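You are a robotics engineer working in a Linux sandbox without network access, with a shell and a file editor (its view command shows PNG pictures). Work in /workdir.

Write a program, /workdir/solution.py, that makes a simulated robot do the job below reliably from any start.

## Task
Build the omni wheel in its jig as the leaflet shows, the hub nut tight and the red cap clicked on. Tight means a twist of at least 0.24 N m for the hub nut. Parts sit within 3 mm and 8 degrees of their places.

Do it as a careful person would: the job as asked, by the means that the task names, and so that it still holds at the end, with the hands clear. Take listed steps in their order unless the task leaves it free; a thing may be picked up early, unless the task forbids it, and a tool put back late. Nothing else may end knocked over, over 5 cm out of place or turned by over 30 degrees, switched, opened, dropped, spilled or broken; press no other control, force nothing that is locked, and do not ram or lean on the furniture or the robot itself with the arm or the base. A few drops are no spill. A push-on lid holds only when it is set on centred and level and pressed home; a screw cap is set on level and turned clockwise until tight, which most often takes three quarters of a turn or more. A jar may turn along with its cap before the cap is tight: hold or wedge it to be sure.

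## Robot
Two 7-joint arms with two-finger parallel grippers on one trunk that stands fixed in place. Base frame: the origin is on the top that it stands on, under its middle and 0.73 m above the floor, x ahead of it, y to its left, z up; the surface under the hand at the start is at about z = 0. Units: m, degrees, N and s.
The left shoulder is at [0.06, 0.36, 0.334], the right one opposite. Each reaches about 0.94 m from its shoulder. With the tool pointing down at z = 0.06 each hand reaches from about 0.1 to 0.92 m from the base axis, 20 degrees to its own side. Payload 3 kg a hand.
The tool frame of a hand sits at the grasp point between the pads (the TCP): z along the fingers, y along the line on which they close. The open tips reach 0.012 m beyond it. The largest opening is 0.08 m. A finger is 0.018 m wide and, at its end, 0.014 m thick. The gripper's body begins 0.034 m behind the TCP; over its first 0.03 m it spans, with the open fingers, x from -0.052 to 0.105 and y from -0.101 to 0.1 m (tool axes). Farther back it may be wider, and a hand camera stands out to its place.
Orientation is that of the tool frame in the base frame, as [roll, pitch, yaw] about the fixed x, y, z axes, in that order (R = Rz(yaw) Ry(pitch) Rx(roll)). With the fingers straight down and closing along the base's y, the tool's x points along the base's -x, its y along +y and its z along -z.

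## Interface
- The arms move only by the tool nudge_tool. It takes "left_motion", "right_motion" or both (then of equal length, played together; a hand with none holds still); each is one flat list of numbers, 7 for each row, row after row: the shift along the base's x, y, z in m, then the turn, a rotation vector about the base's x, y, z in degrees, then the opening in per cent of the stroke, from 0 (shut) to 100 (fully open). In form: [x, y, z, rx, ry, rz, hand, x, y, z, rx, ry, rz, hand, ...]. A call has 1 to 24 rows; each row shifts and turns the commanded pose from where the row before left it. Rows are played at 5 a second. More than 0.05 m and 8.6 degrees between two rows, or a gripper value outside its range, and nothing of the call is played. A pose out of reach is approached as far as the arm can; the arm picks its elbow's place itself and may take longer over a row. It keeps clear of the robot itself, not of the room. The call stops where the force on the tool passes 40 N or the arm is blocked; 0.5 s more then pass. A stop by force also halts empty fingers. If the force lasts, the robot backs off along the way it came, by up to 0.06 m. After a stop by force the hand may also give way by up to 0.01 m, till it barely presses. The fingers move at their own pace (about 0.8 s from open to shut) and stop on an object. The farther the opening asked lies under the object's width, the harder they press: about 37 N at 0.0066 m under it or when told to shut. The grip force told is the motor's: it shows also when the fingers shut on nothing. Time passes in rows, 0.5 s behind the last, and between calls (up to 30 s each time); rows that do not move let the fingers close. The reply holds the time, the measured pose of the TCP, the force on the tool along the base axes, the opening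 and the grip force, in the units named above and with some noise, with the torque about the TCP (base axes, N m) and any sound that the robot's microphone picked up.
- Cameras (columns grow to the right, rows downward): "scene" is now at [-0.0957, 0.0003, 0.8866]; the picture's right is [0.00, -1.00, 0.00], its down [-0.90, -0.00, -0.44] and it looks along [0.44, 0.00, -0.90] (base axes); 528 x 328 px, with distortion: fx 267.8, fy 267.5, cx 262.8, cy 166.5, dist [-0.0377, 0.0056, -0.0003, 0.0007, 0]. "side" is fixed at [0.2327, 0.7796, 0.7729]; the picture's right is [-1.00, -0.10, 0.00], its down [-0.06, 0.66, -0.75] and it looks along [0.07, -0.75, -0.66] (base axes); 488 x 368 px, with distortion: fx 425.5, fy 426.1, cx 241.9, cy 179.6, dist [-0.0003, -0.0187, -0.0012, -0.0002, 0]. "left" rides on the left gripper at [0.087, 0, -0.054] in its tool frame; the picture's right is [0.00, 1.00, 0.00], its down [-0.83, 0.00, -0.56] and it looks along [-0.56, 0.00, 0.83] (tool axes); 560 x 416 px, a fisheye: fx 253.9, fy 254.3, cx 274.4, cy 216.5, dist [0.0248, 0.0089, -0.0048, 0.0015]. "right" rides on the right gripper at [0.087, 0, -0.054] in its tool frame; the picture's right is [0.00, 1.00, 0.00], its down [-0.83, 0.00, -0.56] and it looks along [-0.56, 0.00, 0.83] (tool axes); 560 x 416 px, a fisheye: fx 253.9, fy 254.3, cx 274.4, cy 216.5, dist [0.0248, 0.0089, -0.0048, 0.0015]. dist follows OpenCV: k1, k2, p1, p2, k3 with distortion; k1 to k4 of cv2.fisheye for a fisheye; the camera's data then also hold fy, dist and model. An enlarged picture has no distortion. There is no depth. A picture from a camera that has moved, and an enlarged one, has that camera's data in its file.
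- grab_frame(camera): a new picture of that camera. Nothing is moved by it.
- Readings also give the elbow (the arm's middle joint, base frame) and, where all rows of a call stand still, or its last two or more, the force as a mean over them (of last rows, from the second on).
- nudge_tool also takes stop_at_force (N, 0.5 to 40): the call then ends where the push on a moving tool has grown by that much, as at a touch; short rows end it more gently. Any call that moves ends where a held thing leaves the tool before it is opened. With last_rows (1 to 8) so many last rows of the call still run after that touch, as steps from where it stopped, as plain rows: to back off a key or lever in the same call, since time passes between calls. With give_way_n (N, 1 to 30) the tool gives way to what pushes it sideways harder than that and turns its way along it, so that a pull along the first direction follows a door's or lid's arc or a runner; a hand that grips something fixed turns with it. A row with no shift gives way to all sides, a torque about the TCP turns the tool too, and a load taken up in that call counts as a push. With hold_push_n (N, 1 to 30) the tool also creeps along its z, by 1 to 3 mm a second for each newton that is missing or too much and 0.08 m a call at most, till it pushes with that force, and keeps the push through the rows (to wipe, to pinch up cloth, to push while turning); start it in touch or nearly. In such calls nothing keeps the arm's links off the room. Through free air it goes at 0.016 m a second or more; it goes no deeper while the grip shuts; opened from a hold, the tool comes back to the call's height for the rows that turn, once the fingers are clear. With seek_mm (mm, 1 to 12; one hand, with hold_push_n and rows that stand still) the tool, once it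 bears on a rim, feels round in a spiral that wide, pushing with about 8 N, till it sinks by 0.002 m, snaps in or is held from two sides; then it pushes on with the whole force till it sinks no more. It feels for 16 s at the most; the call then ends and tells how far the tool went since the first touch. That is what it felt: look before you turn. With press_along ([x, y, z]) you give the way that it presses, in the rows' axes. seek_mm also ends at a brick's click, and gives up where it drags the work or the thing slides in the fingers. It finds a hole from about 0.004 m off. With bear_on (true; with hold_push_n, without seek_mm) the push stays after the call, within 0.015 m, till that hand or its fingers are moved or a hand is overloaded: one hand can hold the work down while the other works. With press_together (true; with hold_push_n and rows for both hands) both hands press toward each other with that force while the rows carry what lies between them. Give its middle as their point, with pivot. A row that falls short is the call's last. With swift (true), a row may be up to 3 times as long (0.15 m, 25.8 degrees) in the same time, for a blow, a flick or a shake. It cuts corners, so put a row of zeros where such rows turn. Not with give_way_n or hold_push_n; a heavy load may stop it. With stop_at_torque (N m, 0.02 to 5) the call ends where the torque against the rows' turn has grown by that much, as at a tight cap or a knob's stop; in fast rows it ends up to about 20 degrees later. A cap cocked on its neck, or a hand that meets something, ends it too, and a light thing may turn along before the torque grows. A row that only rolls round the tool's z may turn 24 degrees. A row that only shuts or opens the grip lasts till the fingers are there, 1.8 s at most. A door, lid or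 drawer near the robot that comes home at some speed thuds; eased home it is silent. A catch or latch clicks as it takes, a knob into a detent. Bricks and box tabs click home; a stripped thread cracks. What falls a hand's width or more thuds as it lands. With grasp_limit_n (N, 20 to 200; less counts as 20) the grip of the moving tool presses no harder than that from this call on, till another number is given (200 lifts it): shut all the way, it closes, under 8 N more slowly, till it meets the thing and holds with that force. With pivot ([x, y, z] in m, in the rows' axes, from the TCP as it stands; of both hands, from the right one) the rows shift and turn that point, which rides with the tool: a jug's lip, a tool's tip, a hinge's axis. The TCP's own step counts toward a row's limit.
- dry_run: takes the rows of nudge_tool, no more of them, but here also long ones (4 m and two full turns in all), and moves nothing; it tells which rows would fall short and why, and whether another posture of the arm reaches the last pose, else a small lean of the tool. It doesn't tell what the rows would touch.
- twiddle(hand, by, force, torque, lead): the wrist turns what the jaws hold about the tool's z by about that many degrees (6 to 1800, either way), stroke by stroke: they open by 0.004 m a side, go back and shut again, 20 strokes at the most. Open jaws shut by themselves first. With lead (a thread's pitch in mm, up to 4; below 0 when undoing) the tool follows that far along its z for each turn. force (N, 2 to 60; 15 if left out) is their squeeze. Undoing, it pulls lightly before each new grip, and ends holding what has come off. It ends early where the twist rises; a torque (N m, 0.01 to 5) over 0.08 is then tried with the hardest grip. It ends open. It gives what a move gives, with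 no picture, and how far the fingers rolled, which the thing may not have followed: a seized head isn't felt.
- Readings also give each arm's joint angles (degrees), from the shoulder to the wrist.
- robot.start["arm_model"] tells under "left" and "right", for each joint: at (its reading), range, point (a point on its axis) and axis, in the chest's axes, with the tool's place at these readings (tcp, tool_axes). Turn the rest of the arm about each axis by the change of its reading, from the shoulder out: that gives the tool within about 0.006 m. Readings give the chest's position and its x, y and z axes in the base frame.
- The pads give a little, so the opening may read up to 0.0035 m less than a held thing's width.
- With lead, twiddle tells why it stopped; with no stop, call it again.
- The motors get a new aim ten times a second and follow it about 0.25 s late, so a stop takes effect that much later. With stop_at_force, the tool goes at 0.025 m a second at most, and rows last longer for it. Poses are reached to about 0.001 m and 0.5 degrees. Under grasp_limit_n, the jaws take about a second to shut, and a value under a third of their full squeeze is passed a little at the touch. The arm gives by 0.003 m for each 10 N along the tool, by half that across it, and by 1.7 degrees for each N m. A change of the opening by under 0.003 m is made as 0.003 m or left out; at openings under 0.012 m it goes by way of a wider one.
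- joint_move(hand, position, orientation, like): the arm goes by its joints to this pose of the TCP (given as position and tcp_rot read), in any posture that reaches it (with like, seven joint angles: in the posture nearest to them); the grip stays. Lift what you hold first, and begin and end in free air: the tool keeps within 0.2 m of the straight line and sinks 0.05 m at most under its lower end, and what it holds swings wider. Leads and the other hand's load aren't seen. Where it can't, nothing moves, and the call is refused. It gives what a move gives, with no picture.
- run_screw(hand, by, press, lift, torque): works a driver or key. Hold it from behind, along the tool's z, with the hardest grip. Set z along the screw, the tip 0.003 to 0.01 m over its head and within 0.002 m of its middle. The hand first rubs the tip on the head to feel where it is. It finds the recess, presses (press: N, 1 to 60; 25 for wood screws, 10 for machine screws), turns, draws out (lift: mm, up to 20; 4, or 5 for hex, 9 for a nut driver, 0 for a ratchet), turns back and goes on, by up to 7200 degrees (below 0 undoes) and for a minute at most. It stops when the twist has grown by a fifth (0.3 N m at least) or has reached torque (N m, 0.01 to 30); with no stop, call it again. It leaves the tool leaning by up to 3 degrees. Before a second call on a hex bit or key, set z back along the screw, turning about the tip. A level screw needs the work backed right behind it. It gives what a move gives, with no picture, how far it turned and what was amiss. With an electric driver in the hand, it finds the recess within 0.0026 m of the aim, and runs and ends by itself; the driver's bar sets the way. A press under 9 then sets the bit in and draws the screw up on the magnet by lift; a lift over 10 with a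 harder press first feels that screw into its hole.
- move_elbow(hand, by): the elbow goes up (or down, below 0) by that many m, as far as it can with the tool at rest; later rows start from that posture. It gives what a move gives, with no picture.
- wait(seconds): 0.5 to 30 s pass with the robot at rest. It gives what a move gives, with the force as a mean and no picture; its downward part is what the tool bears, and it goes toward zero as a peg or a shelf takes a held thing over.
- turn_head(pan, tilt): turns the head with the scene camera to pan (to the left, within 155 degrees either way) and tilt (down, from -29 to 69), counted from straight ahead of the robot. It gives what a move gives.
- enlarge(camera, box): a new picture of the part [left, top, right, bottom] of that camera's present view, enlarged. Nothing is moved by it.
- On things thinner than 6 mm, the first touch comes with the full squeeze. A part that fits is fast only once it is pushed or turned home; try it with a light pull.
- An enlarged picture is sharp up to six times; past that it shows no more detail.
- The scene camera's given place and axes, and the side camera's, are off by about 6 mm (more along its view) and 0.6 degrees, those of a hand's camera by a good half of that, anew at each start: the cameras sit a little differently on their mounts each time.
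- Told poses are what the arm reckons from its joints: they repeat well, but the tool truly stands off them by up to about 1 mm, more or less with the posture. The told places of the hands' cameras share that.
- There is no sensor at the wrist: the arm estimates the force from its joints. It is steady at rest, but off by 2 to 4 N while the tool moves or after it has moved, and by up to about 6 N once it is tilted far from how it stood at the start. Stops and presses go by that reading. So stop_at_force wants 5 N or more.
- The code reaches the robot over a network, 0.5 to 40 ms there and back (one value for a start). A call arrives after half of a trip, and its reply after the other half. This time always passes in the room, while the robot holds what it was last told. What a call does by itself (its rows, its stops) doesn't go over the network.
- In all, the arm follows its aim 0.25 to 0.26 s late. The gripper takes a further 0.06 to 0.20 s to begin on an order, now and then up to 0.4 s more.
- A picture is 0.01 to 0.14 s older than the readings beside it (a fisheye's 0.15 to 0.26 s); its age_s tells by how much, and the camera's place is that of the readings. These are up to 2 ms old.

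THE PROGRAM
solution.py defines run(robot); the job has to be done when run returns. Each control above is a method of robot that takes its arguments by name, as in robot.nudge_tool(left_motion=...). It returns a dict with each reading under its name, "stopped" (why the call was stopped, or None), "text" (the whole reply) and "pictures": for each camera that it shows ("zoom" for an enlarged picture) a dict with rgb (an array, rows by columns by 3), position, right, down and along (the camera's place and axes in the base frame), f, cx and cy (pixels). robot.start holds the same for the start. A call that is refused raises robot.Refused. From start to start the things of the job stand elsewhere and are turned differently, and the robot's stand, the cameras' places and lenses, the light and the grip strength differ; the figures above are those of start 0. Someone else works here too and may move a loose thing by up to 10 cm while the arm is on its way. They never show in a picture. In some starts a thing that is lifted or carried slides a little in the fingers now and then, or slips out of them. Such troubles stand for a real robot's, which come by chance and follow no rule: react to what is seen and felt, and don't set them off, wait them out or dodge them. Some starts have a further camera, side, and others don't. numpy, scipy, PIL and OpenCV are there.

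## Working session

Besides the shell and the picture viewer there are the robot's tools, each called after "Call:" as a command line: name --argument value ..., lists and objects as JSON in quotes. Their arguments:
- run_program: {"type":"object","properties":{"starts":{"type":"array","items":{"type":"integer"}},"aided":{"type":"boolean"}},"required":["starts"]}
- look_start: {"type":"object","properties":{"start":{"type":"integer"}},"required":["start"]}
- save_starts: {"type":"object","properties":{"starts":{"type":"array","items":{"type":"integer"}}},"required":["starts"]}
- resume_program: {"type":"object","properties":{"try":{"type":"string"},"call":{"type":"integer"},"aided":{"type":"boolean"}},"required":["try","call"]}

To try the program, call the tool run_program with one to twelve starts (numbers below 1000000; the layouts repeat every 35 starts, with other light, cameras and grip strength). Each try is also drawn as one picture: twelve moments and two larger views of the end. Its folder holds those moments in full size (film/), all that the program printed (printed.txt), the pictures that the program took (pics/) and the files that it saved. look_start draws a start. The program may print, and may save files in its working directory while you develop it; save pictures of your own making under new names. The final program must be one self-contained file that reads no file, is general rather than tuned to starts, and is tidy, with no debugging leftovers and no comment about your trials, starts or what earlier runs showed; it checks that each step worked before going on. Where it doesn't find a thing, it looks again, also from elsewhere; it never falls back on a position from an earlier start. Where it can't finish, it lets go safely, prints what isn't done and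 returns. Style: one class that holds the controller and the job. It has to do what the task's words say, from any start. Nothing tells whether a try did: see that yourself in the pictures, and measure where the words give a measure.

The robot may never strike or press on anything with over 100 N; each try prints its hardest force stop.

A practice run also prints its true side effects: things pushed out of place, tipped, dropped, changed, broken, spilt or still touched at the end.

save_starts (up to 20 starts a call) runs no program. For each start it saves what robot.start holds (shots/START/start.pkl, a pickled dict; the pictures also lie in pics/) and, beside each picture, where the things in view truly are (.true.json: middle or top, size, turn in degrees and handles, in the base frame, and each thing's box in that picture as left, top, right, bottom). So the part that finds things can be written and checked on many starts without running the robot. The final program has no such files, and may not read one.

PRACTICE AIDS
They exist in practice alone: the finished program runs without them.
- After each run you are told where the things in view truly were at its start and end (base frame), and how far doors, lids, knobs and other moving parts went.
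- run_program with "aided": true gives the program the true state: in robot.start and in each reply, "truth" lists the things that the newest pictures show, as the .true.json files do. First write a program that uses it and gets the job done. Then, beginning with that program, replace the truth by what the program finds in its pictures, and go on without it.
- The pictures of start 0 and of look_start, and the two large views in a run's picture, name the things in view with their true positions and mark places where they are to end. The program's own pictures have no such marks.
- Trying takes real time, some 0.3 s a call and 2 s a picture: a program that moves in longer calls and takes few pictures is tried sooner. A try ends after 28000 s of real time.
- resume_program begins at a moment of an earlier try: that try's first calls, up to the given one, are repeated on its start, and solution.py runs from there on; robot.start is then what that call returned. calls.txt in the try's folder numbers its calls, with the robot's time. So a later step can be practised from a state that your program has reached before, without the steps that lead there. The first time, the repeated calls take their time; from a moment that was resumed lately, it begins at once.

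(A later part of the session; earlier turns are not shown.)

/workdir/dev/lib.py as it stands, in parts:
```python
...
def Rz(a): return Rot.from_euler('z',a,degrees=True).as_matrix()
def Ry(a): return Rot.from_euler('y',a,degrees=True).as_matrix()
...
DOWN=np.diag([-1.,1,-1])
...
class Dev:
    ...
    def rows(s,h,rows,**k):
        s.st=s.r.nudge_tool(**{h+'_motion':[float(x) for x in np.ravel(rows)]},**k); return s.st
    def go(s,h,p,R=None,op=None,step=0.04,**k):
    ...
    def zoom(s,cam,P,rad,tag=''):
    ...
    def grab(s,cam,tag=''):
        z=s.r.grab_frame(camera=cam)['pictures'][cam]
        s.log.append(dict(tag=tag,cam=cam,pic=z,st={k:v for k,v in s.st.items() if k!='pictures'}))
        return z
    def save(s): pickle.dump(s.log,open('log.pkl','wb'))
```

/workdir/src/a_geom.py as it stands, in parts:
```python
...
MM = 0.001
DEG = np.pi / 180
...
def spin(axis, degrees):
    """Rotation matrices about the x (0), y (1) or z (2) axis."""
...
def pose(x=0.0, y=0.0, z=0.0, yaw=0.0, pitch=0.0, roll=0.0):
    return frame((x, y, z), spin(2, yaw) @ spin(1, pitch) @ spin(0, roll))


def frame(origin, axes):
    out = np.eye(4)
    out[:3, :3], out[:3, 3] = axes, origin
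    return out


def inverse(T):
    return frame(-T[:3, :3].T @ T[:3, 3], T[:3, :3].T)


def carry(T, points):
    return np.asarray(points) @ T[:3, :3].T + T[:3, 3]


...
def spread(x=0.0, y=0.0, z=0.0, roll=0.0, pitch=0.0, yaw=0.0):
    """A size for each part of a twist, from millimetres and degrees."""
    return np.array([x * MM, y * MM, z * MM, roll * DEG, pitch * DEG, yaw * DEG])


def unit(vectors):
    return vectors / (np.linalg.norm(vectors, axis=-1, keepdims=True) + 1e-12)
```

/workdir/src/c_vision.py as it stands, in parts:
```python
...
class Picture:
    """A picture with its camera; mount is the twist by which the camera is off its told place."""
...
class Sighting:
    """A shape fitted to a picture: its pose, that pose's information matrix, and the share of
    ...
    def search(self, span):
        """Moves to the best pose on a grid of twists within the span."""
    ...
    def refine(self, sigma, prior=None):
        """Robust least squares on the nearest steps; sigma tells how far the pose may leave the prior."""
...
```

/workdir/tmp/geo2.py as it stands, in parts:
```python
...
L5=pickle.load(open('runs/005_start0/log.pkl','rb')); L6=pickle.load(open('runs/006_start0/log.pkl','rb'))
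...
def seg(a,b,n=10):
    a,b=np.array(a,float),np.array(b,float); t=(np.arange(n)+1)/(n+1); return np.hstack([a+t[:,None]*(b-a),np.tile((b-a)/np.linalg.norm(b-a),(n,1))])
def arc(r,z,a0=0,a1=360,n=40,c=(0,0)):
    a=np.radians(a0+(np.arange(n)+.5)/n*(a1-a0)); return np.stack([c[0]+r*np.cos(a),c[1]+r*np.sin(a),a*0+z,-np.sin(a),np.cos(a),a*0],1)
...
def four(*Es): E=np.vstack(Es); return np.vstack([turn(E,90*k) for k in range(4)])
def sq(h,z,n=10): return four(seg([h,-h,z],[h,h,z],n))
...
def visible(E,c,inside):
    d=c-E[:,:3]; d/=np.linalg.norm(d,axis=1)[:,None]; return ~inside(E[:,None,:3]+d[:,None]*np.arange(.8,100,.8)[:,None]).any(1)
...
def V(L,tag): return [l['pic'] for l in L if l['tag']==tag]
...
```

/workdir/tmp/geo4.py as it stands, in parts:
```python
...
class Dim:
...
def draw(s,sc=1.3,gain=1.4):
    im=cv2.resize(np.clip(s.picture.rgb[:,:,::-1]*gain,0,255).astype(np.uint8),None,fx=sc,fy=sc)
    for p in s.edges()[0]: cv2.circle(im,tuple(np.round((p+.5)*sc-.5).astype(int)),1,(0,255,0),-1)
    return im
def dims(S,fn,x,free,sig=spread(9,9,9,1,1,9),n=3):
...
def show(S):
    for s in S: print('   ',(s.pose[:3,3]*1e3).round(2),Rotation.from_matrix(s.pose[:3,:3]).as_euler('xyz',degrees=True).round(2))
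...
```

View /workdir/tmp/a.png

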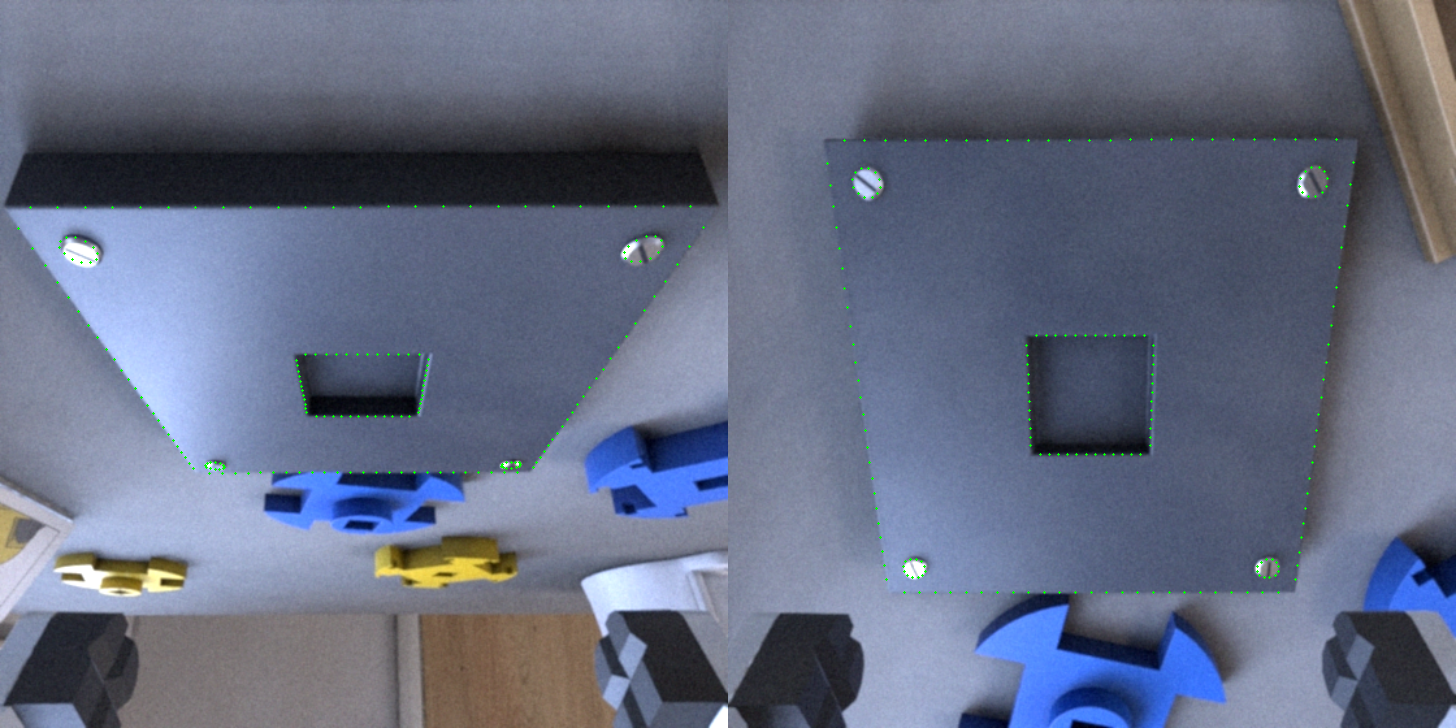

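```bash
cd /workdir; cat > tmp/geo5.py <<'E'
from geo4 import *
M=pickle.load(open('tmp/mount.pkl','rb'))
def SS(L,tag,h,fn,x,T,sp=spread(3,3,3,0,0,2),idx=None):
    vs=V(L,tag); vs=[vs[i] for i in idx] if idx else vs
    return [Sighting(Dim(fn,x),Picture(v,M[h]),T).search(sp).refine(spread(3,3,3,.2,.2,2)) for v in vs]
def bx(P,h,z0,z1): return (np.abs(P[...,:2]).max(-1)<h-.05)&(P[...,2]>z0)&(P[...,2]<z1-.05)
def cy(P,r,z0,z1): return (np.hypot(P[...,0],P[...,1])<r-.05)&(P[...,2]>z0)&(P[...,2]<z1-.05)
def sil(r,z0,z1,c,n=8):
    a=np.arctan2(c[1],c[0]); b=np.arccos(min(1,r/np.hypot(c[0],c[1]))); return np.vstack([seg([r*np.cos(a+s*b),r*np.sin(a+s*b),z0],[r*np.cos(a+s*b),r*np.sin(a+s*b),z1],n) for s in(1,-1)])
def jig2(x,c):
    t=x['t']; E=np.vstack([sq(70,0,25),sq(70,-t,25),sq(x['p'],0,12),sq(x['p'],-x['d'],12),four(arc(3.8,1.2,n=12,c=(59.7,59.7)))])
    return E,visible(E,c,lambda P:bx(P,70,-t,0)&~bx(P,x['p']+.1,-x['d']-.1,1))
ims=[]; sg=spread(9,9,9,.1,.1,9)
x=dict(t=15,p=18.7,d=8); S=SS(L6,'jig','right',jig2,x,pose(.3305,0,.015)); dims(S,jig2,x,['t','p','d'],sg,4); ims.append(draw(S[4],1))
x=dict(R=53,f=29,w=20,t=16,h=8.4,ha=0,s0=39,s1=45,se=25,sd=5.5); S=SS(L5,'bcarrier','left',geo2.carrier,x,pose(.174,.083,0,-142.3)); dims(S,geo2.carrier,x,['f','w','t','h','s0','s1','se','sd'],sg,4); show(S); ims.append(draw(S[1],1))
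x['ha']=45; S=SS(L5,'ycarrier','left',geo2.carrier,x,pose(.269,.277,0,-58),idx=[0,1]); dims(S,geo2.carrier,x,['f','w','t','h','s0','s1','se','sd'],sg,4); show(S)
x=dict(R=53,f=29,w=20,t=10.5,h=8.4,ha=0,H=20.5,b=16); S=SS(L5,'bcover','left',geo2.cover,x,pose(.331,.131,0,-104.3)); dims(S,geo2.cover,x,['f','w','t','h','H','b'],sg,4); show(S)
def hub(x,c):
    h,H,b,t=x['h'],x['H'],x['b'],x['t']
    E=np.vstack([sq(b,t),sq(b,0.1),sq(h,H,6),four(seg([h-.2,h-.2,t],[h-.2,h-.2,H],20)),arc(x['r1'],92,n=20),sil(x['r'],H,90,c,5)])
    return E,visible(E,c,lambda P:bx(P,b,0,t)|bx(P,h-.3,0,H)|cy(P,x['r1'],0,92))
x=dict(h=8,H=81,b=18,t=8,r=5,r1=4.2); S=SS(L5,'hub','right',hub,x,pose(.284,-.353,0,-147),idx=[0,1])+SS(L6,'hub','right',hub,x,pose(.284,-.353,0,-147)); dims(S,hub,x,['h','H','t','r','r1'],sg,4); show(S); ims+= [draw(S[1],1),draw(S[2],1)]
def nut(x,c):
    E=np.vstack([arc(x['R'],x['t']),arc(x['R'],0.1),arc(x['r'],21),arc(x['r1'],20),sil(x['R'],0,x['t'],c)])
    return E,visible(E,c,lambda P:cy(P,x['R'],0,x['t'])|cy(P,x['r1'],0,20))
x=dict(R=17.3,t=14,r=7,r1=8); S=SS(L5,'nut','right',nut,x,pose(.489,-.351,0),spread(3,3,2)); dims(S,nut,x,['R','t','r','r1'],spread(9,9,.3,.1,.1,.1),4); show(S); ims.append(draw(S[1],1))
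def cap(x,c):
    E=np.vstack([arc(x['R'],x['t']),arc(x['R'],0.1),sil(x['R'],0,x['t'],c)])
    return E,visible(E,c,lambda P:cy(P,x['R'],0,x['t']))
x=dict(R=13,t=13.6); S=SS(L5,'cap','right',cap,x,pose(.43,-.284,0),spread(3,3,2)); dims(S,cap,x,['R','t'],spread(9,9,.3,.1,.1,.1),4); show(S); ims.append(draw(S[1],1))
cv2.imwrite('tmp/a.png',np.vstack([np.hstack(ims[:3]),np.hstack(ims[3:])]))
E
python3 tmp/geo5.py
```

```text
{'t': 15.79, 'p': 18.7, 'd': 8.16} [0.67, 0.63, 0.71, 0.73, 0.62, 0.74]
{'f': 29.07, 'w': 19.98, 't': 15.4, 'h': 8.31, 's0': 39.17, 's1': 44.89, 'se': 25.35, 'sd': 5.57} [0.84, 0.87, 0.85, 0.89]
    [173.73  83.9    0.98] [-1.1000e-01  5.0000e-02 -1.4226e+02]
    [173.78  83.7    0.92] [-2.0000e-02  2.0000e-02 -1.4224e+02]
    [173.53  83.66   0.8 ] [-1.2000e-01  5.0000e-02 -1.4224e+02]
    [173.45  83.32   0.8 ] [-2.0000e-01 -2.0000e-02 -1.4225e+02]
{'f': 29.07, 'w': 19.97, 't': 15.68, 'h': 8.33, 's0': 39.15, 's1': 44.83, 'se': 25.34, 'sd': 5.5} [0.92, 0.92]
    [267.55 277.71   0.76] [ -0.11   0.16 -57.95]
    [267.79 277.64   0.56] [ -0.09   0.14 -57.96]
{'f': 29.06, 'w': 19.98, 't': 10.5, 'h': 8.44, 'H': 20.49, 'b': 15.88} [0.87, 0.86, 0.86, 0.85]
    [330.21 131.05   0.61] [-1.8000e-01 -5.0000e-02 -1.0434e+02]
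    [330.24 131.04   0.68] [-1.6000e-01  6.0000e-02 -1.0433e+02]
    [330.11 131.63   0.48] [-8.0000e-02 -3.0000e-02 -1.0437e+02]
    [330.12 130.75   0.83] [-2.7000e-01 -2.0000e-02 -1.0433e+02]
{'h': 7.95, 'H': 79.83, 't': 8.36, 'r': 5.06, 'r1': 4.15} [0.69, 0.6, 0.66, 0.64]
    [ 283.59 -353.45   -3.19] [-9.0000e-02 -2.7000e-01 -1.4533e+02]
    [ 285.11 -353.67   -4.07] [  -0.17   -0.22 -147.15]
    [ 283.05 -353.68   -0.55] [-4.0000e-02 -2.2000e-01 -1.4742e+02]
    [ 282.64 -353.58   -4.7 ] [   0.21   -0.47 -146.91]
{'R': 17.36, 't': 13.12, 'r': 6.97, 'r1': 7.98} [0.78, 0.75, 0.76, 0.69]
    [ 4.8867e+02 -3.5138e+02 -2.0000e-02] [ 0.04  0.11 -0.01]
    [ 4.8852e+02 -3.5140e+02  1.2000e-01] [0.04 0.17 0.  ]
    [ 4.8863e+02 -3.5189e+02  3.7000e-01] [-0.38 -0.05  0.  ]
    [ 4.8887e+02 -3.5146e+02 -1.1000e-01] [-0.02 -0.    0.  ]
{'R': 12.95, 't': 13.88} [0.87, 0.73, 0.72]
    [ 4.2921e+02 -2.8379e+02 -4.0000e-02] [-0.08  0.1   0.  ]
    [ 429.75 -283.81   -0.52] [-0.04  0.14 -0.  ]
    [ 429.81 -283.97   -0.49] [-0.04  0.03  0.  ]
```

View /workdir/tmp/a.png

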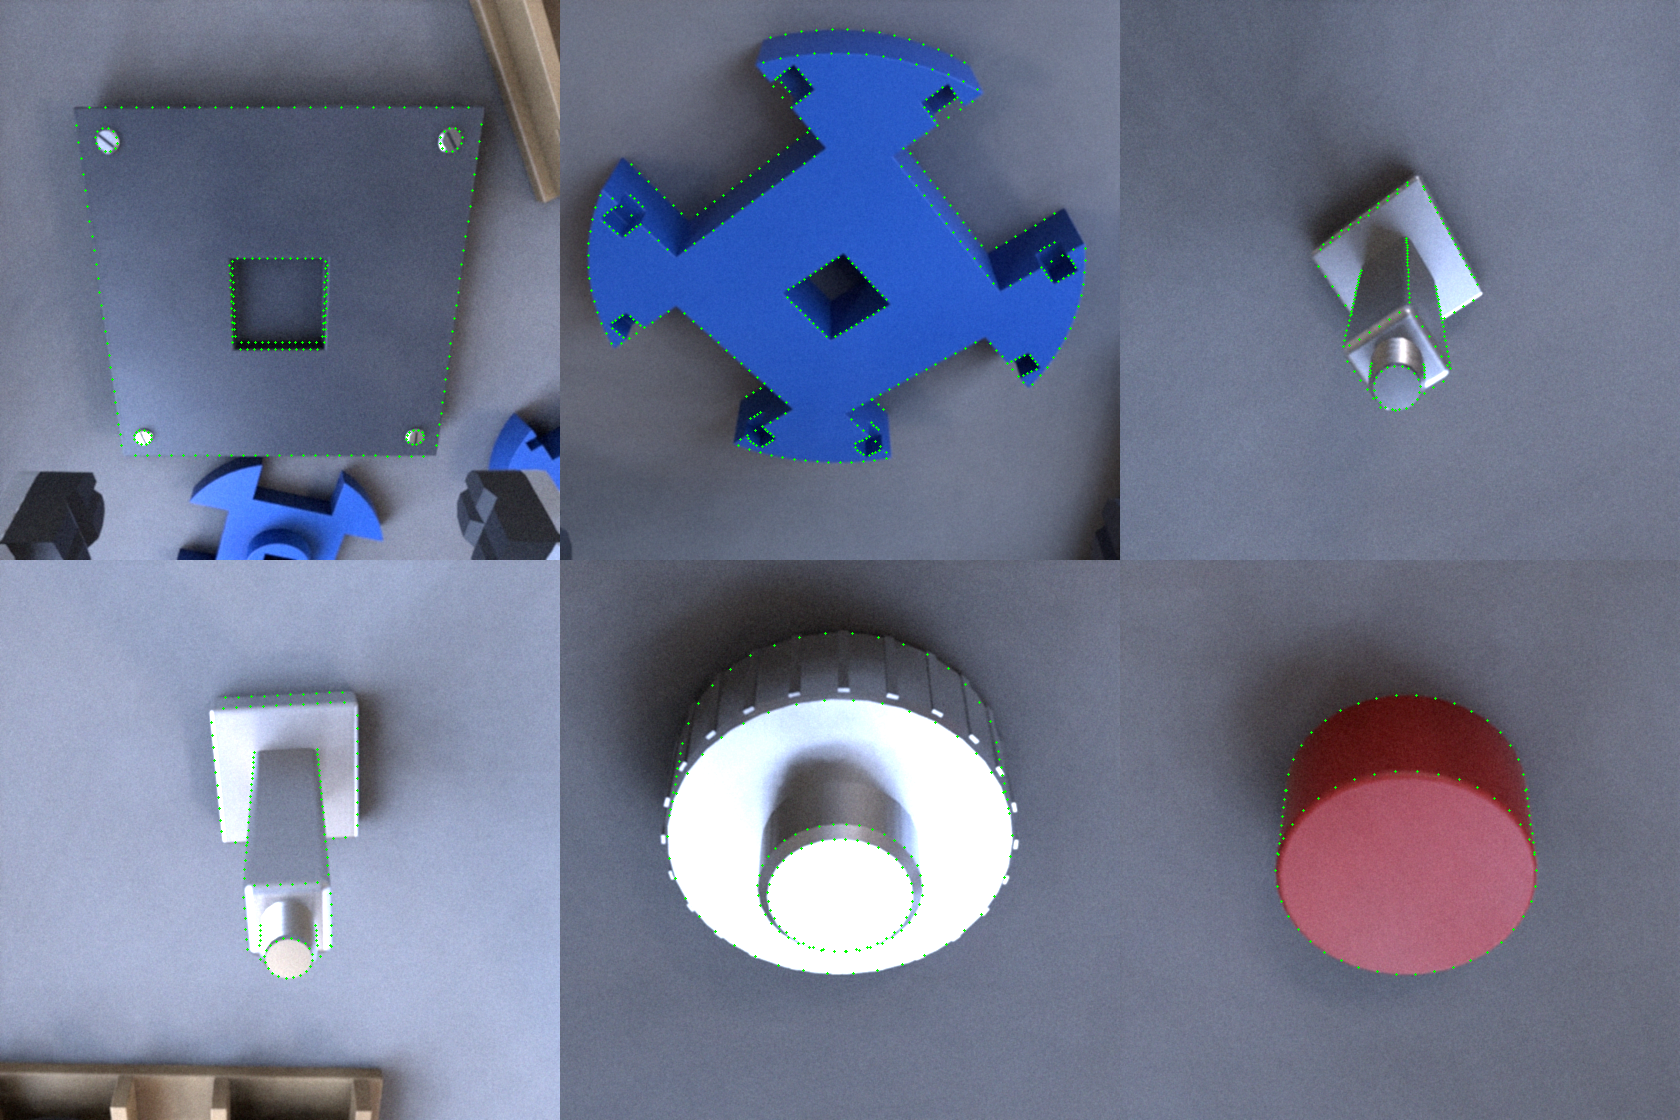

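```bash
cd /workdir; cat > tmp/geo6.py <<'E'
from geo4 import *
import json
M=pickle.load(open('tmp/mount.pkl','rb'))
def SS(L,tag,h,fn,x,T,sp=spread(3,3,3,0,0,2),idx=None):
    vs=V(L,tag); vs=[vs[i] for i in idx] if idx else vs
    return [Sighting(Dim(fn,x),Picture(v,M[h]),T).search(sp).refine(spread(3,3,1,.2,.2,2)) for v in vs]
def roller(x,c):
    # axis along y
    def ring(r,y,n): a=arc(r,y,n=n); return a[:,[0,2,1,3,5,4]]
    L,R,r=x['L'],x['R'],x['r']; y=np.linspace(-L,L,22)[1:-1]; rad=R-(R-r)*(y/L)**2; dr=-2*(R-r)*y/L**2
    E=[]; a=np.arctan2(c[2],c[0]); d=np.hypot(c[0],c[2])
    for y,rad,dr in((y,rad,dr),(np.r_[-23.5:-20:1,20.5:24:1],np.ones(8)*x['a'],np.zeros(8))):
        b=np.arccos(np.clip((rad+dr*(c[1]-y))/d,-1,1))
        for s in(1,-1):
            P=np.stack([rad*np.cos(a+s*b),y,rad*np.sin(a+s*b)],1); E.append(np.hstack([P,unit(np.gradient(P,axis=0))]))
    E=np.vstack(E+[ring(r,L,30),ring(r,-L,30),ring(x['a'],x['A'],12),ring(x['a'],-x['A'],12)])
    def ins(P): q=np.hypot(P[...,0],P[...,2]); return ((abs(P[...,1])<L-.05)&(q<R-(R-r)*(P[...,1]/L)**2-.1))|((abs(P[...,1])<x['A']-.05)&(q<x['a']-.1))
    return E,visible(E,c,ins)
x=dict(L=19.5,R=12,r=9,a=2.5,A=24.5); S=SS(L6,'roller','right',roller,x,pose(.237,-.117,.02,-61),spread(3,3,2,0,0,2)); dims(S,roller,x,['L','R','r','a','A'],spread(9,9,.5,.1,.1,2),5); show(S); ims=[draw(S[i],.9) for i in(0,1,3)]
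def rack(x,c):
    E=[]
    for y in(-38,38):
        for s in(1,-1):
            for k in('i','o'): E.append(seg([-x['L'],y+s*x[k],x['t']],[x['L'],y+s*x[k],x['t']],40))
            for e in(1,-1): E.append(seg([e*x['L'],y+s*x['i'],x['t']],[e*x['L'],y+s*x['o'],x['t']],3))
    for e in(1,-1): E+=[seg([-x['l'],e*x['w'],x['b']],[x['l'],e*x['w'],x['b']],30),seg([e*x['l'],-x['w'],x['b']],[e*x['l'],x['w'],x['b']],30)]
    E=np.vstack(E); return E,np.ones(len(E),bool)
x=dict(L=96,l=96,i=20,o=25,t=22.5,w=66,b=4); S=SS(L6,'rack','right',rack,x,pose(.216,-.158,0,-61),spread(3,3,2,0,0,2)); dims(S,rack,x,['L','l','i','o','w','t','b'],spread(9,9,.2,.1,.1,2),5); show(S); ims+=[draw(s,.9) for s in S]
Z=json.load(open('runs/004_start0/pics/002_zoom.json')); Z['rgb']=cv2.imread('runs/004_start0/pics/002_zoom.png')[:,:,::-1].copy()
def leaf(x,c):
    w=x['w']; a,b=[x['y0'],x['z0']],[x['y1'],265]
    E=np.vstack([seg([-w,*a],[w,*a],40),seg([-w,*b],[w,*b],40),seg([-w,*a],[-w,*b],30),seg([w,*a],[w,*b],30)]); return E,np.ones(len(E),bool)
x=dict(w=210,y0=-96,z0=2,y1=0); s=Sighting(Dim(leaf,x),Picture(Z,np.zeros(6)),pose(.618,-.02,0,-85)); im=draw(s,.9); c=np.zeros_like(ims[0]); c[:im.shape[0],:im.shape[1]]=im; ims.append(c)
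cv2.imwrite('tmp/a.png',np.vstack([np.hstack(ims[:3]),np.hstack(ims[3:])]))
# hand and mast by triangulating hand-picked points
def ray(c,u,v):
    d=(u-c['cx'])/c['f']*np.array(c['right'])+(v-c['cy'])/c['f']*np.array(c['down'])+np.array(c['along']); return np.array(c['position']),d
H=[l for l in L6 if l['tag']=='hand']
def intool(l,u,v,axis,val):
    T=frame(l['st']['left_position'],Rotation.from_euler('xyz',l['st']['left_tcp_rot'],degrees=True).as_matrix()); o,d=ray(l['pic'],u,v); o=carry(inverse(T),o); d=T[:3,:3].T@d
    return np.round((o+d*(val-o[axis])/d[axis])*1e3,1)
for l in H: 
    T=frame(l['st']['left_position'],Rotation.from_euler('xyz',l['st']['left_tcp_rot'],degrees=True).as_matrix()); print('eye in tool',carry(inverse(T),l['pic']['position']).round(3))
print('tips',intool(H[0],367,113,0,.009),intool(H[0],367,232,0,.009),'palm',intool(H[0],309,170,0,.018))
print('box',[intool(H[2],u-1056,v,0,-.052) for u,v in((1301,178),(1350,178),(1301,229),(1350,229))])
print('cam',[intool(H[0],u,v,0,.1) for u,v in((238,230),(283,225),(256,268),(265,214))])
E
python3 tmp/geo6.py
```

```text
{'L': 19.56, 'R': 12.25, 'r': 8.67, 'a': 2.58, 'A': 24.59} [0.66, 0.64, 0.73, 0.59, 0.44, 0.73]
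    [ 235.72 -114.82   17.08] [ 2.000e-02 -0.000e+00 -6.149e+01]
    [ 237.51 -114.71   16.87] [-2.000e-02 -0.000e+00 -6.155e+01]
    [ 238.61 -116.17   17.15] [ -0.21  -0.   -61.45]
    [ 238.72 -115.53   18.5 ] [ -0.23  -0.   -61.34]
    [ 237.02 -119.27   20.71] [ -0.     0.   -59.27]
    [ 236.31 -114.98   16.82] [-3.000e-02 -0.000e+00 -6.144e+01]
{'L': 95.93, 'l': 97.34, 'i': 19.99, 'o': 24.99, 'w': 65.62, 't': 22.68, 'b': 1.13} [0.66, 0.72]
    [ 214.08 -154.87   -2.05] [-6.000e-02  7.000e-02 -6.138e+01]
    [ 214.38 -155.33   -1.48] [-2.300e-01  3.000e-02 -6.144e+01]
eye in tool [ 0.585 -0.32  -0.   ]
eye in tool [-0.32  -0.585  0.001]
eye in tool [-0.585  0.321  0.002]
tips [  9.  -55.   18.4] [ 9.  51.1 20.8] palm [ 18.  -11.6 -26. ]
box [array([-52. ,  23.5, -72.1]), array([-52. ,  23.7, -35.9]), array([-52. , -21. , -75.3]), array([-52. , -20.8, -37.4])]
cam [array([100. ,  -8.8, -73.3]), array([100. , -13. , -41.4]), array([100. ,  23.9, -62.7]), array([100. , -21.9, -53.5])]
```

View /workdir/tmp/a.png

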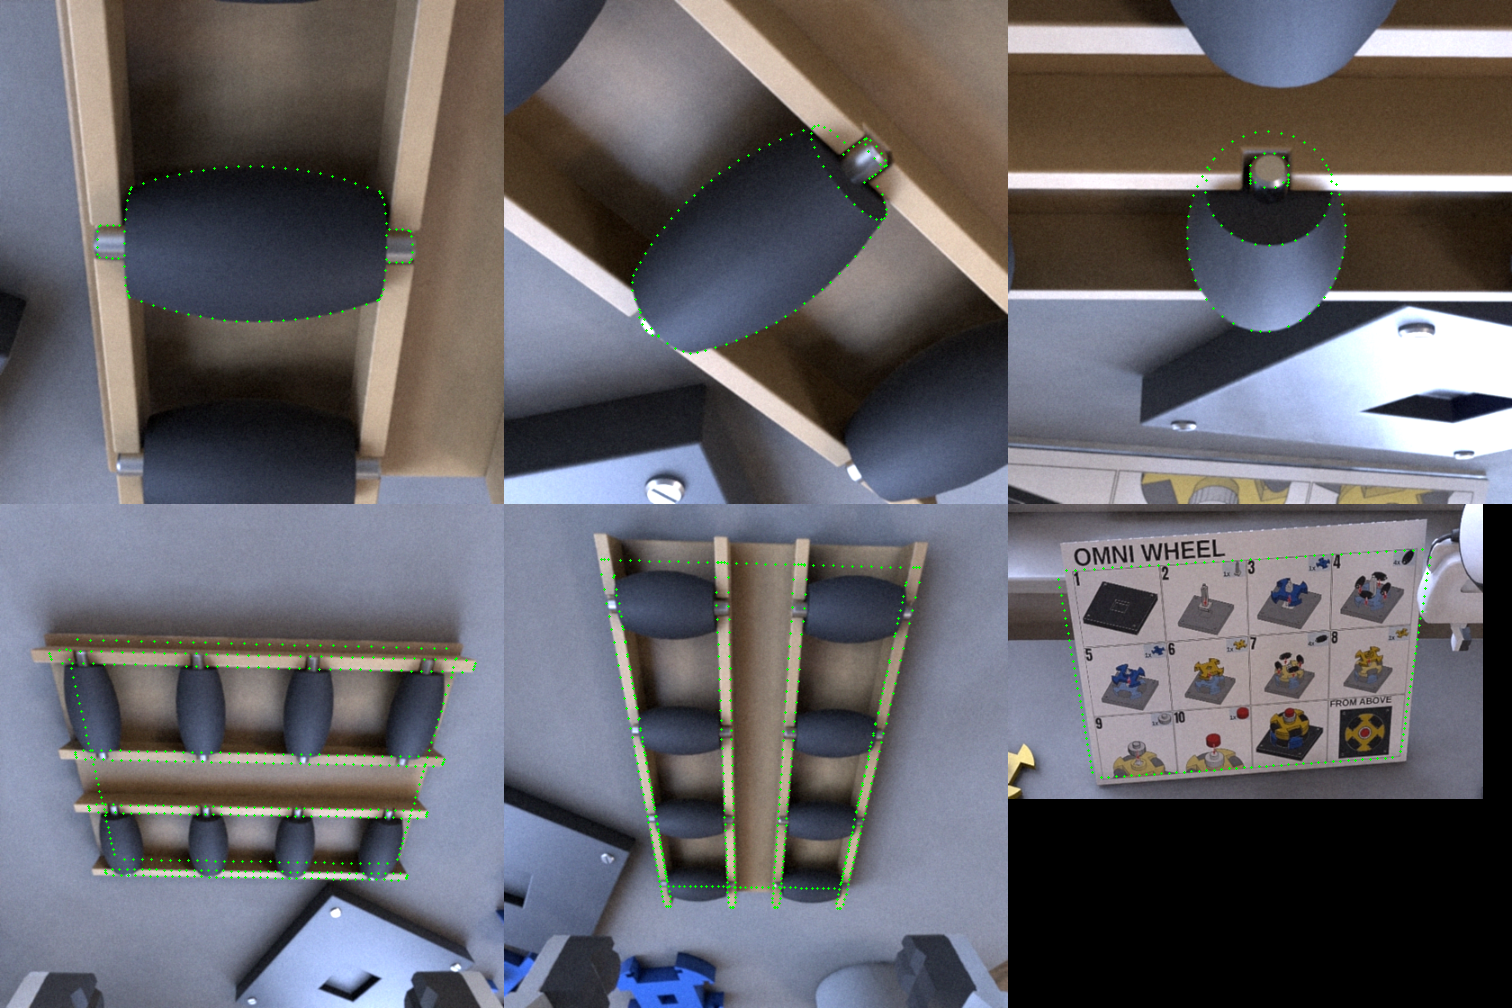

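```bash
cd /workdir; cat > src/b_shapes.py <<'E'
# ------------------------------------------------------------------ shapes, in millimetres

def line(a, b, pitch=2.0):
    """Edge samples: rows of a point and the edge's direction there."""
    a, b = np.array(a, float), np.array(b, float)
    count = max(2, int(np.linalg.norm(b - a) / pitch))
    points = a + (np.arange(count)[:, None] + 1) / (count + 1) * (b - a)
    return np.hstack([points, np.tile(unit(b - a), (count, 1))])


def arc(radius, z, pitch=2.0, first=0, last=360, x=0, y=0):
    count = max(8, int(radius * (last - first) * DEG / pitch))
    angle = np.radians(first + (np.arange(count) + 0.5) / count * (last - first))
    c, s = np.cos(angle), np.sin(angle)
    return np.stack([x + radius * c, y + radius * s, z + 0 * c, -s, c, 0 * c], 1)


def rotated(edges, R):
    return np.hstack([edges[:, :3] @ R.T, edges[:, 3:] @ R.T])


def fourfold(*edges):
    return np.vstack([rotated(np.vstack(edges), spin(2, 90 * k)) for k in range(4)])


def square(half, z, pitch=2.0):
    return fourfold(line((half, -half, z), (half, half, z), pitch))


def contour(heights, radii, eye):
    """The two sides of a round body about z, as the eye sees them."""
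    radii = radii + 0 * heights
    slope = np.gradient(radii, heights)
    cosine = (radii + slope * (eye[2] - heights)) / max(np.hypot(eye[0], eye[1]), 1e-6)
    sides = []
    for sign in (1, -1):
        angle = np.arctan2(eye[1], eye[0]) + sign * np.arccos(np.clip(cosine, -1, 1))
        points = np.stack([radii * np.cos(angle), radii * np.sin(angle), heights], 1)
        sides.append(np.hstack([points, unit(np.gradient(points, axis=0))])[np.abs(cosine) < 1])
    return np.vstack(sides)


def outside(*excess):
    """The signed distance from a body, given by how far a point lies beyond each of its bounds."""
    return np.sqrt(sum(np.maximum(e, 0) ** 2 for e in excess)) + np.minimum(np.max(excess, 0), 0)


def block(P, x, y, low, high):
    return outside(np.abs(P[..., 0]) - x, np.abs(P[..., 1]) - y,
                   np.maximum(low - P[..., 2], P[..., 2] - high))


def drum(P, radius, low, high):
    return outside(np.hypot(P[..., 0], P[..., 1]) - radius, np.maximum(low - P[..., 2], P[..., 2] - high))


class Shape:
    """A rigid body: sharp edges, round sides (heights, radii, axes) and a signed distance."""

    def __init__(self, edges, solid, rounds=()):
        self.edges, self.solid, self.rounds = np.vstack(edges), solid, rounds
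        low, high = self.edges[:, :3].min(0), self.edges[:, :3].max(0)
        self.middle = (low + high) / 2 * MM
        self.radius = np.linalg.norm(self.edges[:, :3] * MM - self.middle, axis=1).max()
        self.height = high[2] * MM

    def distance(self, points):
        return self.solid(points / MM) * MM

    def hides(self, points, eye):
        """Which of the points the body hides from the eye."""
        ray, gone = unit(eye - points), np.full(len(points), 0.8 * MM)
        hidden, open_ = np.zeros(len(points), bool), np.arange(len(points))
        end = np.minimum(np.linalg.norm(eye - points, axis=1), ((self.middle - points) * ray).sum(1) + self.radius)
        while len(open_):
            gap = self.distance(points[open_] + gone[open_, None] * ray[open_])
            hidden[open_] = gap < -0.08 * MM
            gone[open_] += np.maximum(gap, 0.8 * MM)
            open_ = open_[~hidden[open_] & (gone[open_] < end[open_])]
        return hidden

    def outline(self, eye):
        """The points and directions of the edges that an eye sees."""
        edges = np.vstack([self.edges] + [rotated(contour(heights, radii, eye / MM @ axes), axes)
                                          for heights, radii, axes in self.rounds])
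        edges = edges[~self.hides(edges[:, :3] * MM, eye)]
        return edges[:, :3] * MM, edges[:, 3:]


def jig_shape():
    screws = fourfold(arc(3.8, 17.2, x=59.7, y=59.7))
    return Shape([square(70, 16, 4), square(70, 0, 8), square(18.7, 16), screws],
                 lambda P: np.maximum(block(P, 70, 70, 0, 16), -block(P, 18.7, 18.7, 8, 20)))


def hub_shape(lowest=0):
    """The hub from that height up: a square foot, a square post and a threaded stud."""
    edges = [square(18, 8), square(18, 0.2), square(7.9, 79.6, 1), arc(4.15, 92, 1),
             fourfold(line((7.8, 7.8, 8), (7.8, 7.8, 79)))]
    edges = np.vstack(edges)
    return Shape([edges[edges[:, 2] >= lowest]],
                 lambda P: np.min([block(P, 18, 18, 0, 8), block(P, 7.7, 7.7, 0, 79.6), drum(P, 4.15, 0, 92)], 0),
                 [(np.arange(81, 91.0), 5.0, np.eye(3))])


def plate_shape(hole_turn, is_cover):
    """A carrier or a cover: a disc with four bays and a square hole; slots in one, a boss on the other."""
    thick, top = (10.5, 20.5) if is_cover else (15.5, 15.5)
    edges = [rotated(square(8.38, top, 1.5), spin(2, hole_turn))]
    for z, pitch in ((thick, 2.0), (0.1, 4.0)):
        edges.append(fourfold(line((29.05, -20, z), (29.05, 20, z), pitch), arc(53, z, pitch, 23, 67),
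                              *[line((29, y, z), (49, y, z), pitch) for y in (-20, 20)]))
    if is_cover:
        edges += [arc(15.9, top), arc(15.9, thick)]
    else:
        for y in (-1, 1):
            edges.append(fourfold(line((39.2, 25.3 * y, top), (44.8, 25.3 * y, top), 1.5),
                                  *[line((x, 20 * y, top), (x, 25.3 * y, top), 1.5) for x in (39.2, 44.8)]))

    def solid(P):
        far, near = np.abs(P[..., :2]).max(-1), np.abs(P[..., :2]).min(-1)
        body = np.maximum(drum(P, 53, 0, thick), -outside(29 - far, near - 20))
        body = np.minimum(body, drum(P, 15.9, 0, top))
        return np.maximum(body, -block(P @ spin(2, hole_turn), 8.4, 8.4, -50, 50))

    return Shape(edges, solid)


def roller_shape():
    """A barrel on an axle along y; its origin is its middle."""
    lying = spin(0, -90)
    along = np.linspace(-18, 18, 25)

    def girth(y):
        return 12 - 3.5 * (y / 19.3) ** 2

    def solid(P):
        r, y = np.hypot(P[..., 0], P[..., 2]), np.abs(P[..., 1])
        return np.minimum(outside(r + 0.1 - girth(np.minimum(y, 19.3)), y - 19.3), outside(r - 2.4, y - 24.3))

    ends = [rotated(arc(r, sign * y, 1.5), lying) for r, y in ((8.5, 19.3), (2.5, 24.3)) for sign in (1, -1)]
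    axle = [(sign * np.arange(20.5, 24), 2.5, lying) for sign in (1, -1)]
    return Shape(ends, solid, [(along, girth(along), lying)] + axle)


def nut_shape():
    return Shape([arc(17.4, 13), arc(17.7, 0.2), arc(7, 21, 1.5), arc(8, 20, 1.5)],
                 lambda P: np.minimum(drum(P, 17.4, 0, 13), drum(P, 8, 0, 20)),
                 [(np.arange(1, 13.0, 2), 17.8, np.eye(3)), (np.arange(14, 20.0, 1.5), 8.0, np.eye(3))])


def cap_shape():
    return Shape([arc(12.95, 13.8, 1.5), arc(12.95, 0.1, 1.5)], lambda P: drum(P, 12.95, 0, 13.8),
                 [(np.arange(1, 13.0, 1.5), 13.0, np.eye(3))])


def rack_shape():
    """Two pairs of rails along x on a board."""
    rails = [(sign * near, sign * (near + 5)) for near in (13, 58) for sign in (1, -1)]
    edges = [line((-100, y, 22.5), (100, y, 22.5), 5) for rail in rails for y in rail]
    edges += [line((x, a, 22.5), (x, b, 22.5), 1.2) for a, b in rails for x in (-100, 100)]
    edges += [line((x, -58, 3), (x, 58, 3), 3) for x in (-100, 100)]

    def solid(P):
        folded = np.stack([P[..., 0], np.abs(np.abs(P[..., 1]) - 38) - 22.5, P[..., 2]], -1)
        return np.minimum(block(folded, 100, 2.5, 0, 22.5), block(P, 100, 66, 0, 3))

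    return Shape(edges, solid)


E
cat > dev/e3.py <<'E'
import pickle
def run(robot):
    d=Dev(robot); A=np.array
    M={'left':spread(.94,-2.8,-.59,-.27,.06,-.03),'right':spread(.02,.53,6.2,-.12,-.08,.28)}
    def tcp(h): p,R=d.pose(h); return frame(p,R)
    def wait(t=.5): d.st=robot.wait(seconds=t)
    def fmt(T): return (T[:3,3]*1e3).round(2).tolist(),Rotation.from_matrix(T[:3,:3]).as_euler('xyz',degrees=True).round(2).tolist()
    def look(h,shape,T,sp,sg,tag):
        z=d.zoom(h,carry(T,shape.middle),shape.radius*1.15+.008,tag); s=Sighting(shape,Picture(z,M[h]),T).search(sp).refine(sg)
        print('  ',tag,fmt(s.pose),round(s.score,2)); d.log[-1]['pose']=s.pose; return s.pose
    d.go('left',[0.40,0.36,0.3]); d.go('right',[0.38,-0.05,0.25])
    # the mast
    d.go('right',[0.30,-0.05,0.2],Rz(170)@DOWN@Ry(-15)); d.grab('right','mast')
    d.go('right',[0.33,-0.05,0.12],Rz(90)@DOWN); wait()
    for k in range(6):
        d.rows('right',[[.0003,0,0,0,0,0,100]]); a=d.pose('right')[0]; wait(); print('small',d.st['time'],a,d.pose('right'),end='\n') if 0 else print('small',d.st['time'],a,d.pose('right')[0],d.st['right_tcp_rot'])
    for k in range(6):
        d.rows('right',[[-.0003,0,0,0,0,.2,100]]); print('small-',d.st['time'],d.pose('right')[0],d.st['right_tcp_rot'])
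    for k in range(3):
        d.rows('right',[[0,0,0,0,0,0,100]]); print('zero',d.st['time'],d.pose('right')[0],d.st['right_tcp_rot'])
    for x in (.16,.14,.12,.10,.08,.06):
        p=d.pose('right')[0]; print(x,robot.dry_run(right_motion=[0,0,.03-p[2]+.0,0,0,0,100,x-p[0],0-p[1],0,0,0,0,100])['text'])
    # roller, by its end faces
    Rl=roller_shape(); T=pose(.237,-.117,.02,-61.4)
    G=pose(yaw=180)@frame([0,0,0],DOWN)
    up=T@frame([0,0,.06],np.eye(3))@G
    d.go('right',up[:3,3],up[:3,:3],op=60); wait()
    T=look('right',Rl,T,spread(4,4,0,0,0,3),spread(4,4,.3,.1,.1,3),'roller')
    g=T@frame([0,0,.0035+.012],np.eye(3))@G
    d.go('right',g[:3,3]+[0,0,.012],g[:3,:3]); d.go('right',g[:3,3],g[:3,:3],stop_at_force=6); wait(); print(d.st['text'])
    d.grab('right','open'); d.zoom('right',g[:3,3],.045,'open')
    d.rows('right',[[0,0,0,0,0,0,0]],grasp_limit_n=25); d.open['right']=0; print(d.st['text'])
    held=inverse(tcp('right'))@T; print('held exp',fmt(held))
    d.go('right',g[:3,3]+[0,0,.05]); wait(); print('gap',d.st['right_finger_gap'],d.st['right_gripper_force'])
    H=look('right',Rl,tcp('right')@held,spread(3,2,3,0,0,2),spread(3,3,3,1,.01,2),'held'); print('held',fmt(inverse(tcp('right'))@H))
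    d.go('right',g[:3,3]+[0,0,.012]); d.go('right',g[:3,3]-[0,0,.004],stop_at_force=6); print(d.st['text']); wait(); print(d.st['right_position'],d.st['right_force'],g[:3,3])
    d.rows('right',[[0,0,0,0,0,0,58]]); d.open['right']=58; print(d.st['right_finger_gap'],d.st['time'])
    d.go('right',g[:3,3]+[0,0,.06]); wait()
    look('right',Rl,T,spread(4,4,0,0,0,3),spread(4,4,.3,.1,.1,3),'roller')
    d.save()
E
cat src/a_geom.py src/b_shapes.py src/c_vision.py dev/lib.py dev/kin.py dev/e3.py > solution.py
```

```text
(no output)
```

Call:
run_program --starts '[0]'

```text
start 0: the program ran to its end; ended at 45 s after 52 calls; force stops 0; side effects: none; picture: runs/007_start0/film.png
truly, at the start (base frame, m): wheel hub middle [0.284, -0.353, 0.046], turned -147.0 degrees; roller carrier middle [0.174, 0.083, 0.008], turned -142.0 degrees; wheel roller middle [0.145, -0.107, 0.02], turned -61.0 degrees; wheel roller middle [0.17, -0.153, 0.02], turned -61.0 degrees; wheel roller middle [0.195, -0.199, 0.02], turned -61.0 degrees; wheel roller middle [0.22, -0.244, 0.02], turned -61.0 degrees; carrier cover middle [0.331, 0.131, 0.01], turned -104.0 degrees; roller carrier middle [0.269, 0.277, 0.008], turned -58.0 degrees; wheel roller middle [0.212, -0.071, 0.02], turned -61.0 degrees; wheel roller middle [0.237, -0.117, 0.02], turned -61.0 degrees; wheel roller middle [0.262, -0.162, 0.02], turned -61.0 degrees; wheel roller middle [0.287, -0.208, 0.02], turned -61.0 degrees; carrier cover middle [0.529, 0.32, 0.01], turned -109.0 degrees; hub nut middle [0.489, -0.351, 0.011], turned -76.0 degrees; hub cap middle [0.43, -0.284, 0.007], turned 52.0 degrees; wheel leaflet middle [0.618, -0.02, 0.133], turned -85.0 degrees
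truly, at the end (base frame, m): wheel hub middle [0.284, -0.353, 0.046], turned -147.0 degrees; roller carrier middle [0.174, 0.083, 0.008], turned -142.0 degrees; wheel roller middle [0.144, -0.107, 0.02], turned -61.0 degrees; wheel roller middle [0.169, -0.152, 0.02], turned -61.0 degrees; wheel roller middle [0.194, -0.198, 0.02], turned -61.0 degrees; wheel roller middle [0.22, -0.243, 0.02], turned -61.0 degrees; carrier cover middle [0.331, 0.131, 0.01], turned -104.0 degrees; roller carrier middle [0.269, 0.277, 0.008], turned -58.0 degrees; wheel roller middle [0.211, -0.07, 0.02], turned -61.0 degrees; wheel roller middle [0.237, -0.116, 0.02], turned -62.0 degrees; wheel roller middle [0.261, -0.161, 0.02], turned -61.0 degrees; wheel roller middle [0.286, -0.207, 0.02], turned -61.0 degrees; carrier cover middle [0.529, 0.32, 0.01], turned -109.0 degrees; hub nut middle [0.489, -0.351, 0.011], turned -76.0 degrees; hub cap middle [0.43, -0.284, 0.007], turned 52.0 degrees; roller holder middle [0.215, -0.157, 0.011], turned -61.0 degrees
0.1159, 0.0354]
right_tcp_rot: [179.7, 0.1, -61.8]
right_force: [0.1, -0.7, 1.0]
right_mean force: [-0.19, -0.24, 1.09]
right_ft_torque: [0.03, 0.05, -0.04]
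right_finger_gap: 0.037
right_gripper_force: 22.3
right_joint angles: [48.9, 11.1, -0.3, 169.9, -18.7, -0.8, -51.0]
right_elbow: [0.1539, -0.2529, 0.628]
right joints allow a turn about the tool's z of: [230.0, -200.0]
chest position: [0.0002, 0.0001, 0.3341]
chest axes: [[1.0, 0.0, 0.0], [0.0, 1.0, 0.0], [0.0, 0.0, 1.0]]
head pan, tilt: [0.3, 64.1]
held exp ([0.07, -0.12, 15.62], [-179.7, 0.1, -0.39])
right go [ 0.2371 -0.1159  0.0853] err [ 0.4 -1.  -0.3] 0.1 F [1.4, -0.1, 0.5] q [32.1, -3.9, 24.6, 172.9, 9.4, 11.0, -70.8] t 37.3
gap 0.037 21.8
   held ([237.16, -116.81, 69.45], [-0.03, 0.0, -61.98]) 0.58
held ([0.06, 0.09, 15.35], [-179.73, 0.1, 0.18])
right go [ 0.2371 -0.1159  0.0473] err [-0.3  0.   0.6] 0.2 F [-0.6, -0.2, -0.8] q [40.5, 7.8, 6.8, 170.5, -22.8, 2.0, -48.2] t 39.4
STOP stopped in row 1 (right hand): the force on the tool changed by as much as was asked; the commanded pose now lies on the row's line, as far along as the tool got
right go [ 0.2371 -0.1159  0.0313] err [0.  1.2 4.2] 0.0 F [-0.3, -1.7, 1.7] q [47.5, 11.4, -0.9, 169.3, -26.5, -0.7, -45.1] t 40.9
time: 40.9
left_position: [0.3995, 0.3602, 0.2999]
left_tcp_rot: [-180.0, 0.0, -180.0]
left_force: [0.4, 0.6, -0.5]
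left_ft_torque: [-0.05, 0.28, 0.03]
left_finger_gap: 0.08
left_gripper_force: 0.1
left_joint angles: [7.2, -36.2, -7.1, 157.5, -4.9, 58.5, 4.0]
left_elbow: [-0.058, 0.3851, 0.637]
right_position: [0.2371, -0.1147, 0.0355]
right_tcp_rot: [179.9, 0.1, -61.8]
right_force: [-0.3, -1.7, 1.7]
right_ft_torque: [0.18, 0.1, 0.07]
right_finger_gap: 0.037
right_gripper_force: 21.1
right_joint angles: [47.5, 11.4, -0.9, 169.3, -26.5, -0.7, -45.1]
right_elbow: [0.1579, -0.2549, 0.6269]
right joints allow a turn about the tool's z of: [230.0, -200.0]
chest position: [0.0002, 0.0001, 0.3341]
chest axes: [[1.0, 0.0, 0.0], [0.0, 1.0, 0.0001], [0.0, -0.0001, 1.0]]
head pan, tilt: [0.3, 64.1]
stopped in row 1 (right hand): the force on the tool changed by as much as was asked; the commanded pose now lies on the row's line, as far along as the tool got
[0.237, -0.1147, 0.0355] [0.5, -1.5, 0.7] [ 0.23705596 -0.11591391  0.03527951]
0.047 42.8
right go [ 0.2371 -0.1159  0.0953] err [-0.1 -1.  -0.4] 0.1 F [0.5, 0.2, -1.5] q [32.8, -7.0, 25.4, 173.2, 13.7, 13.5, -73.6] t 43.9
   roller ([237.23, -115.09, 19.52], [0.0, -0.0, -61.75]) 0.6
```

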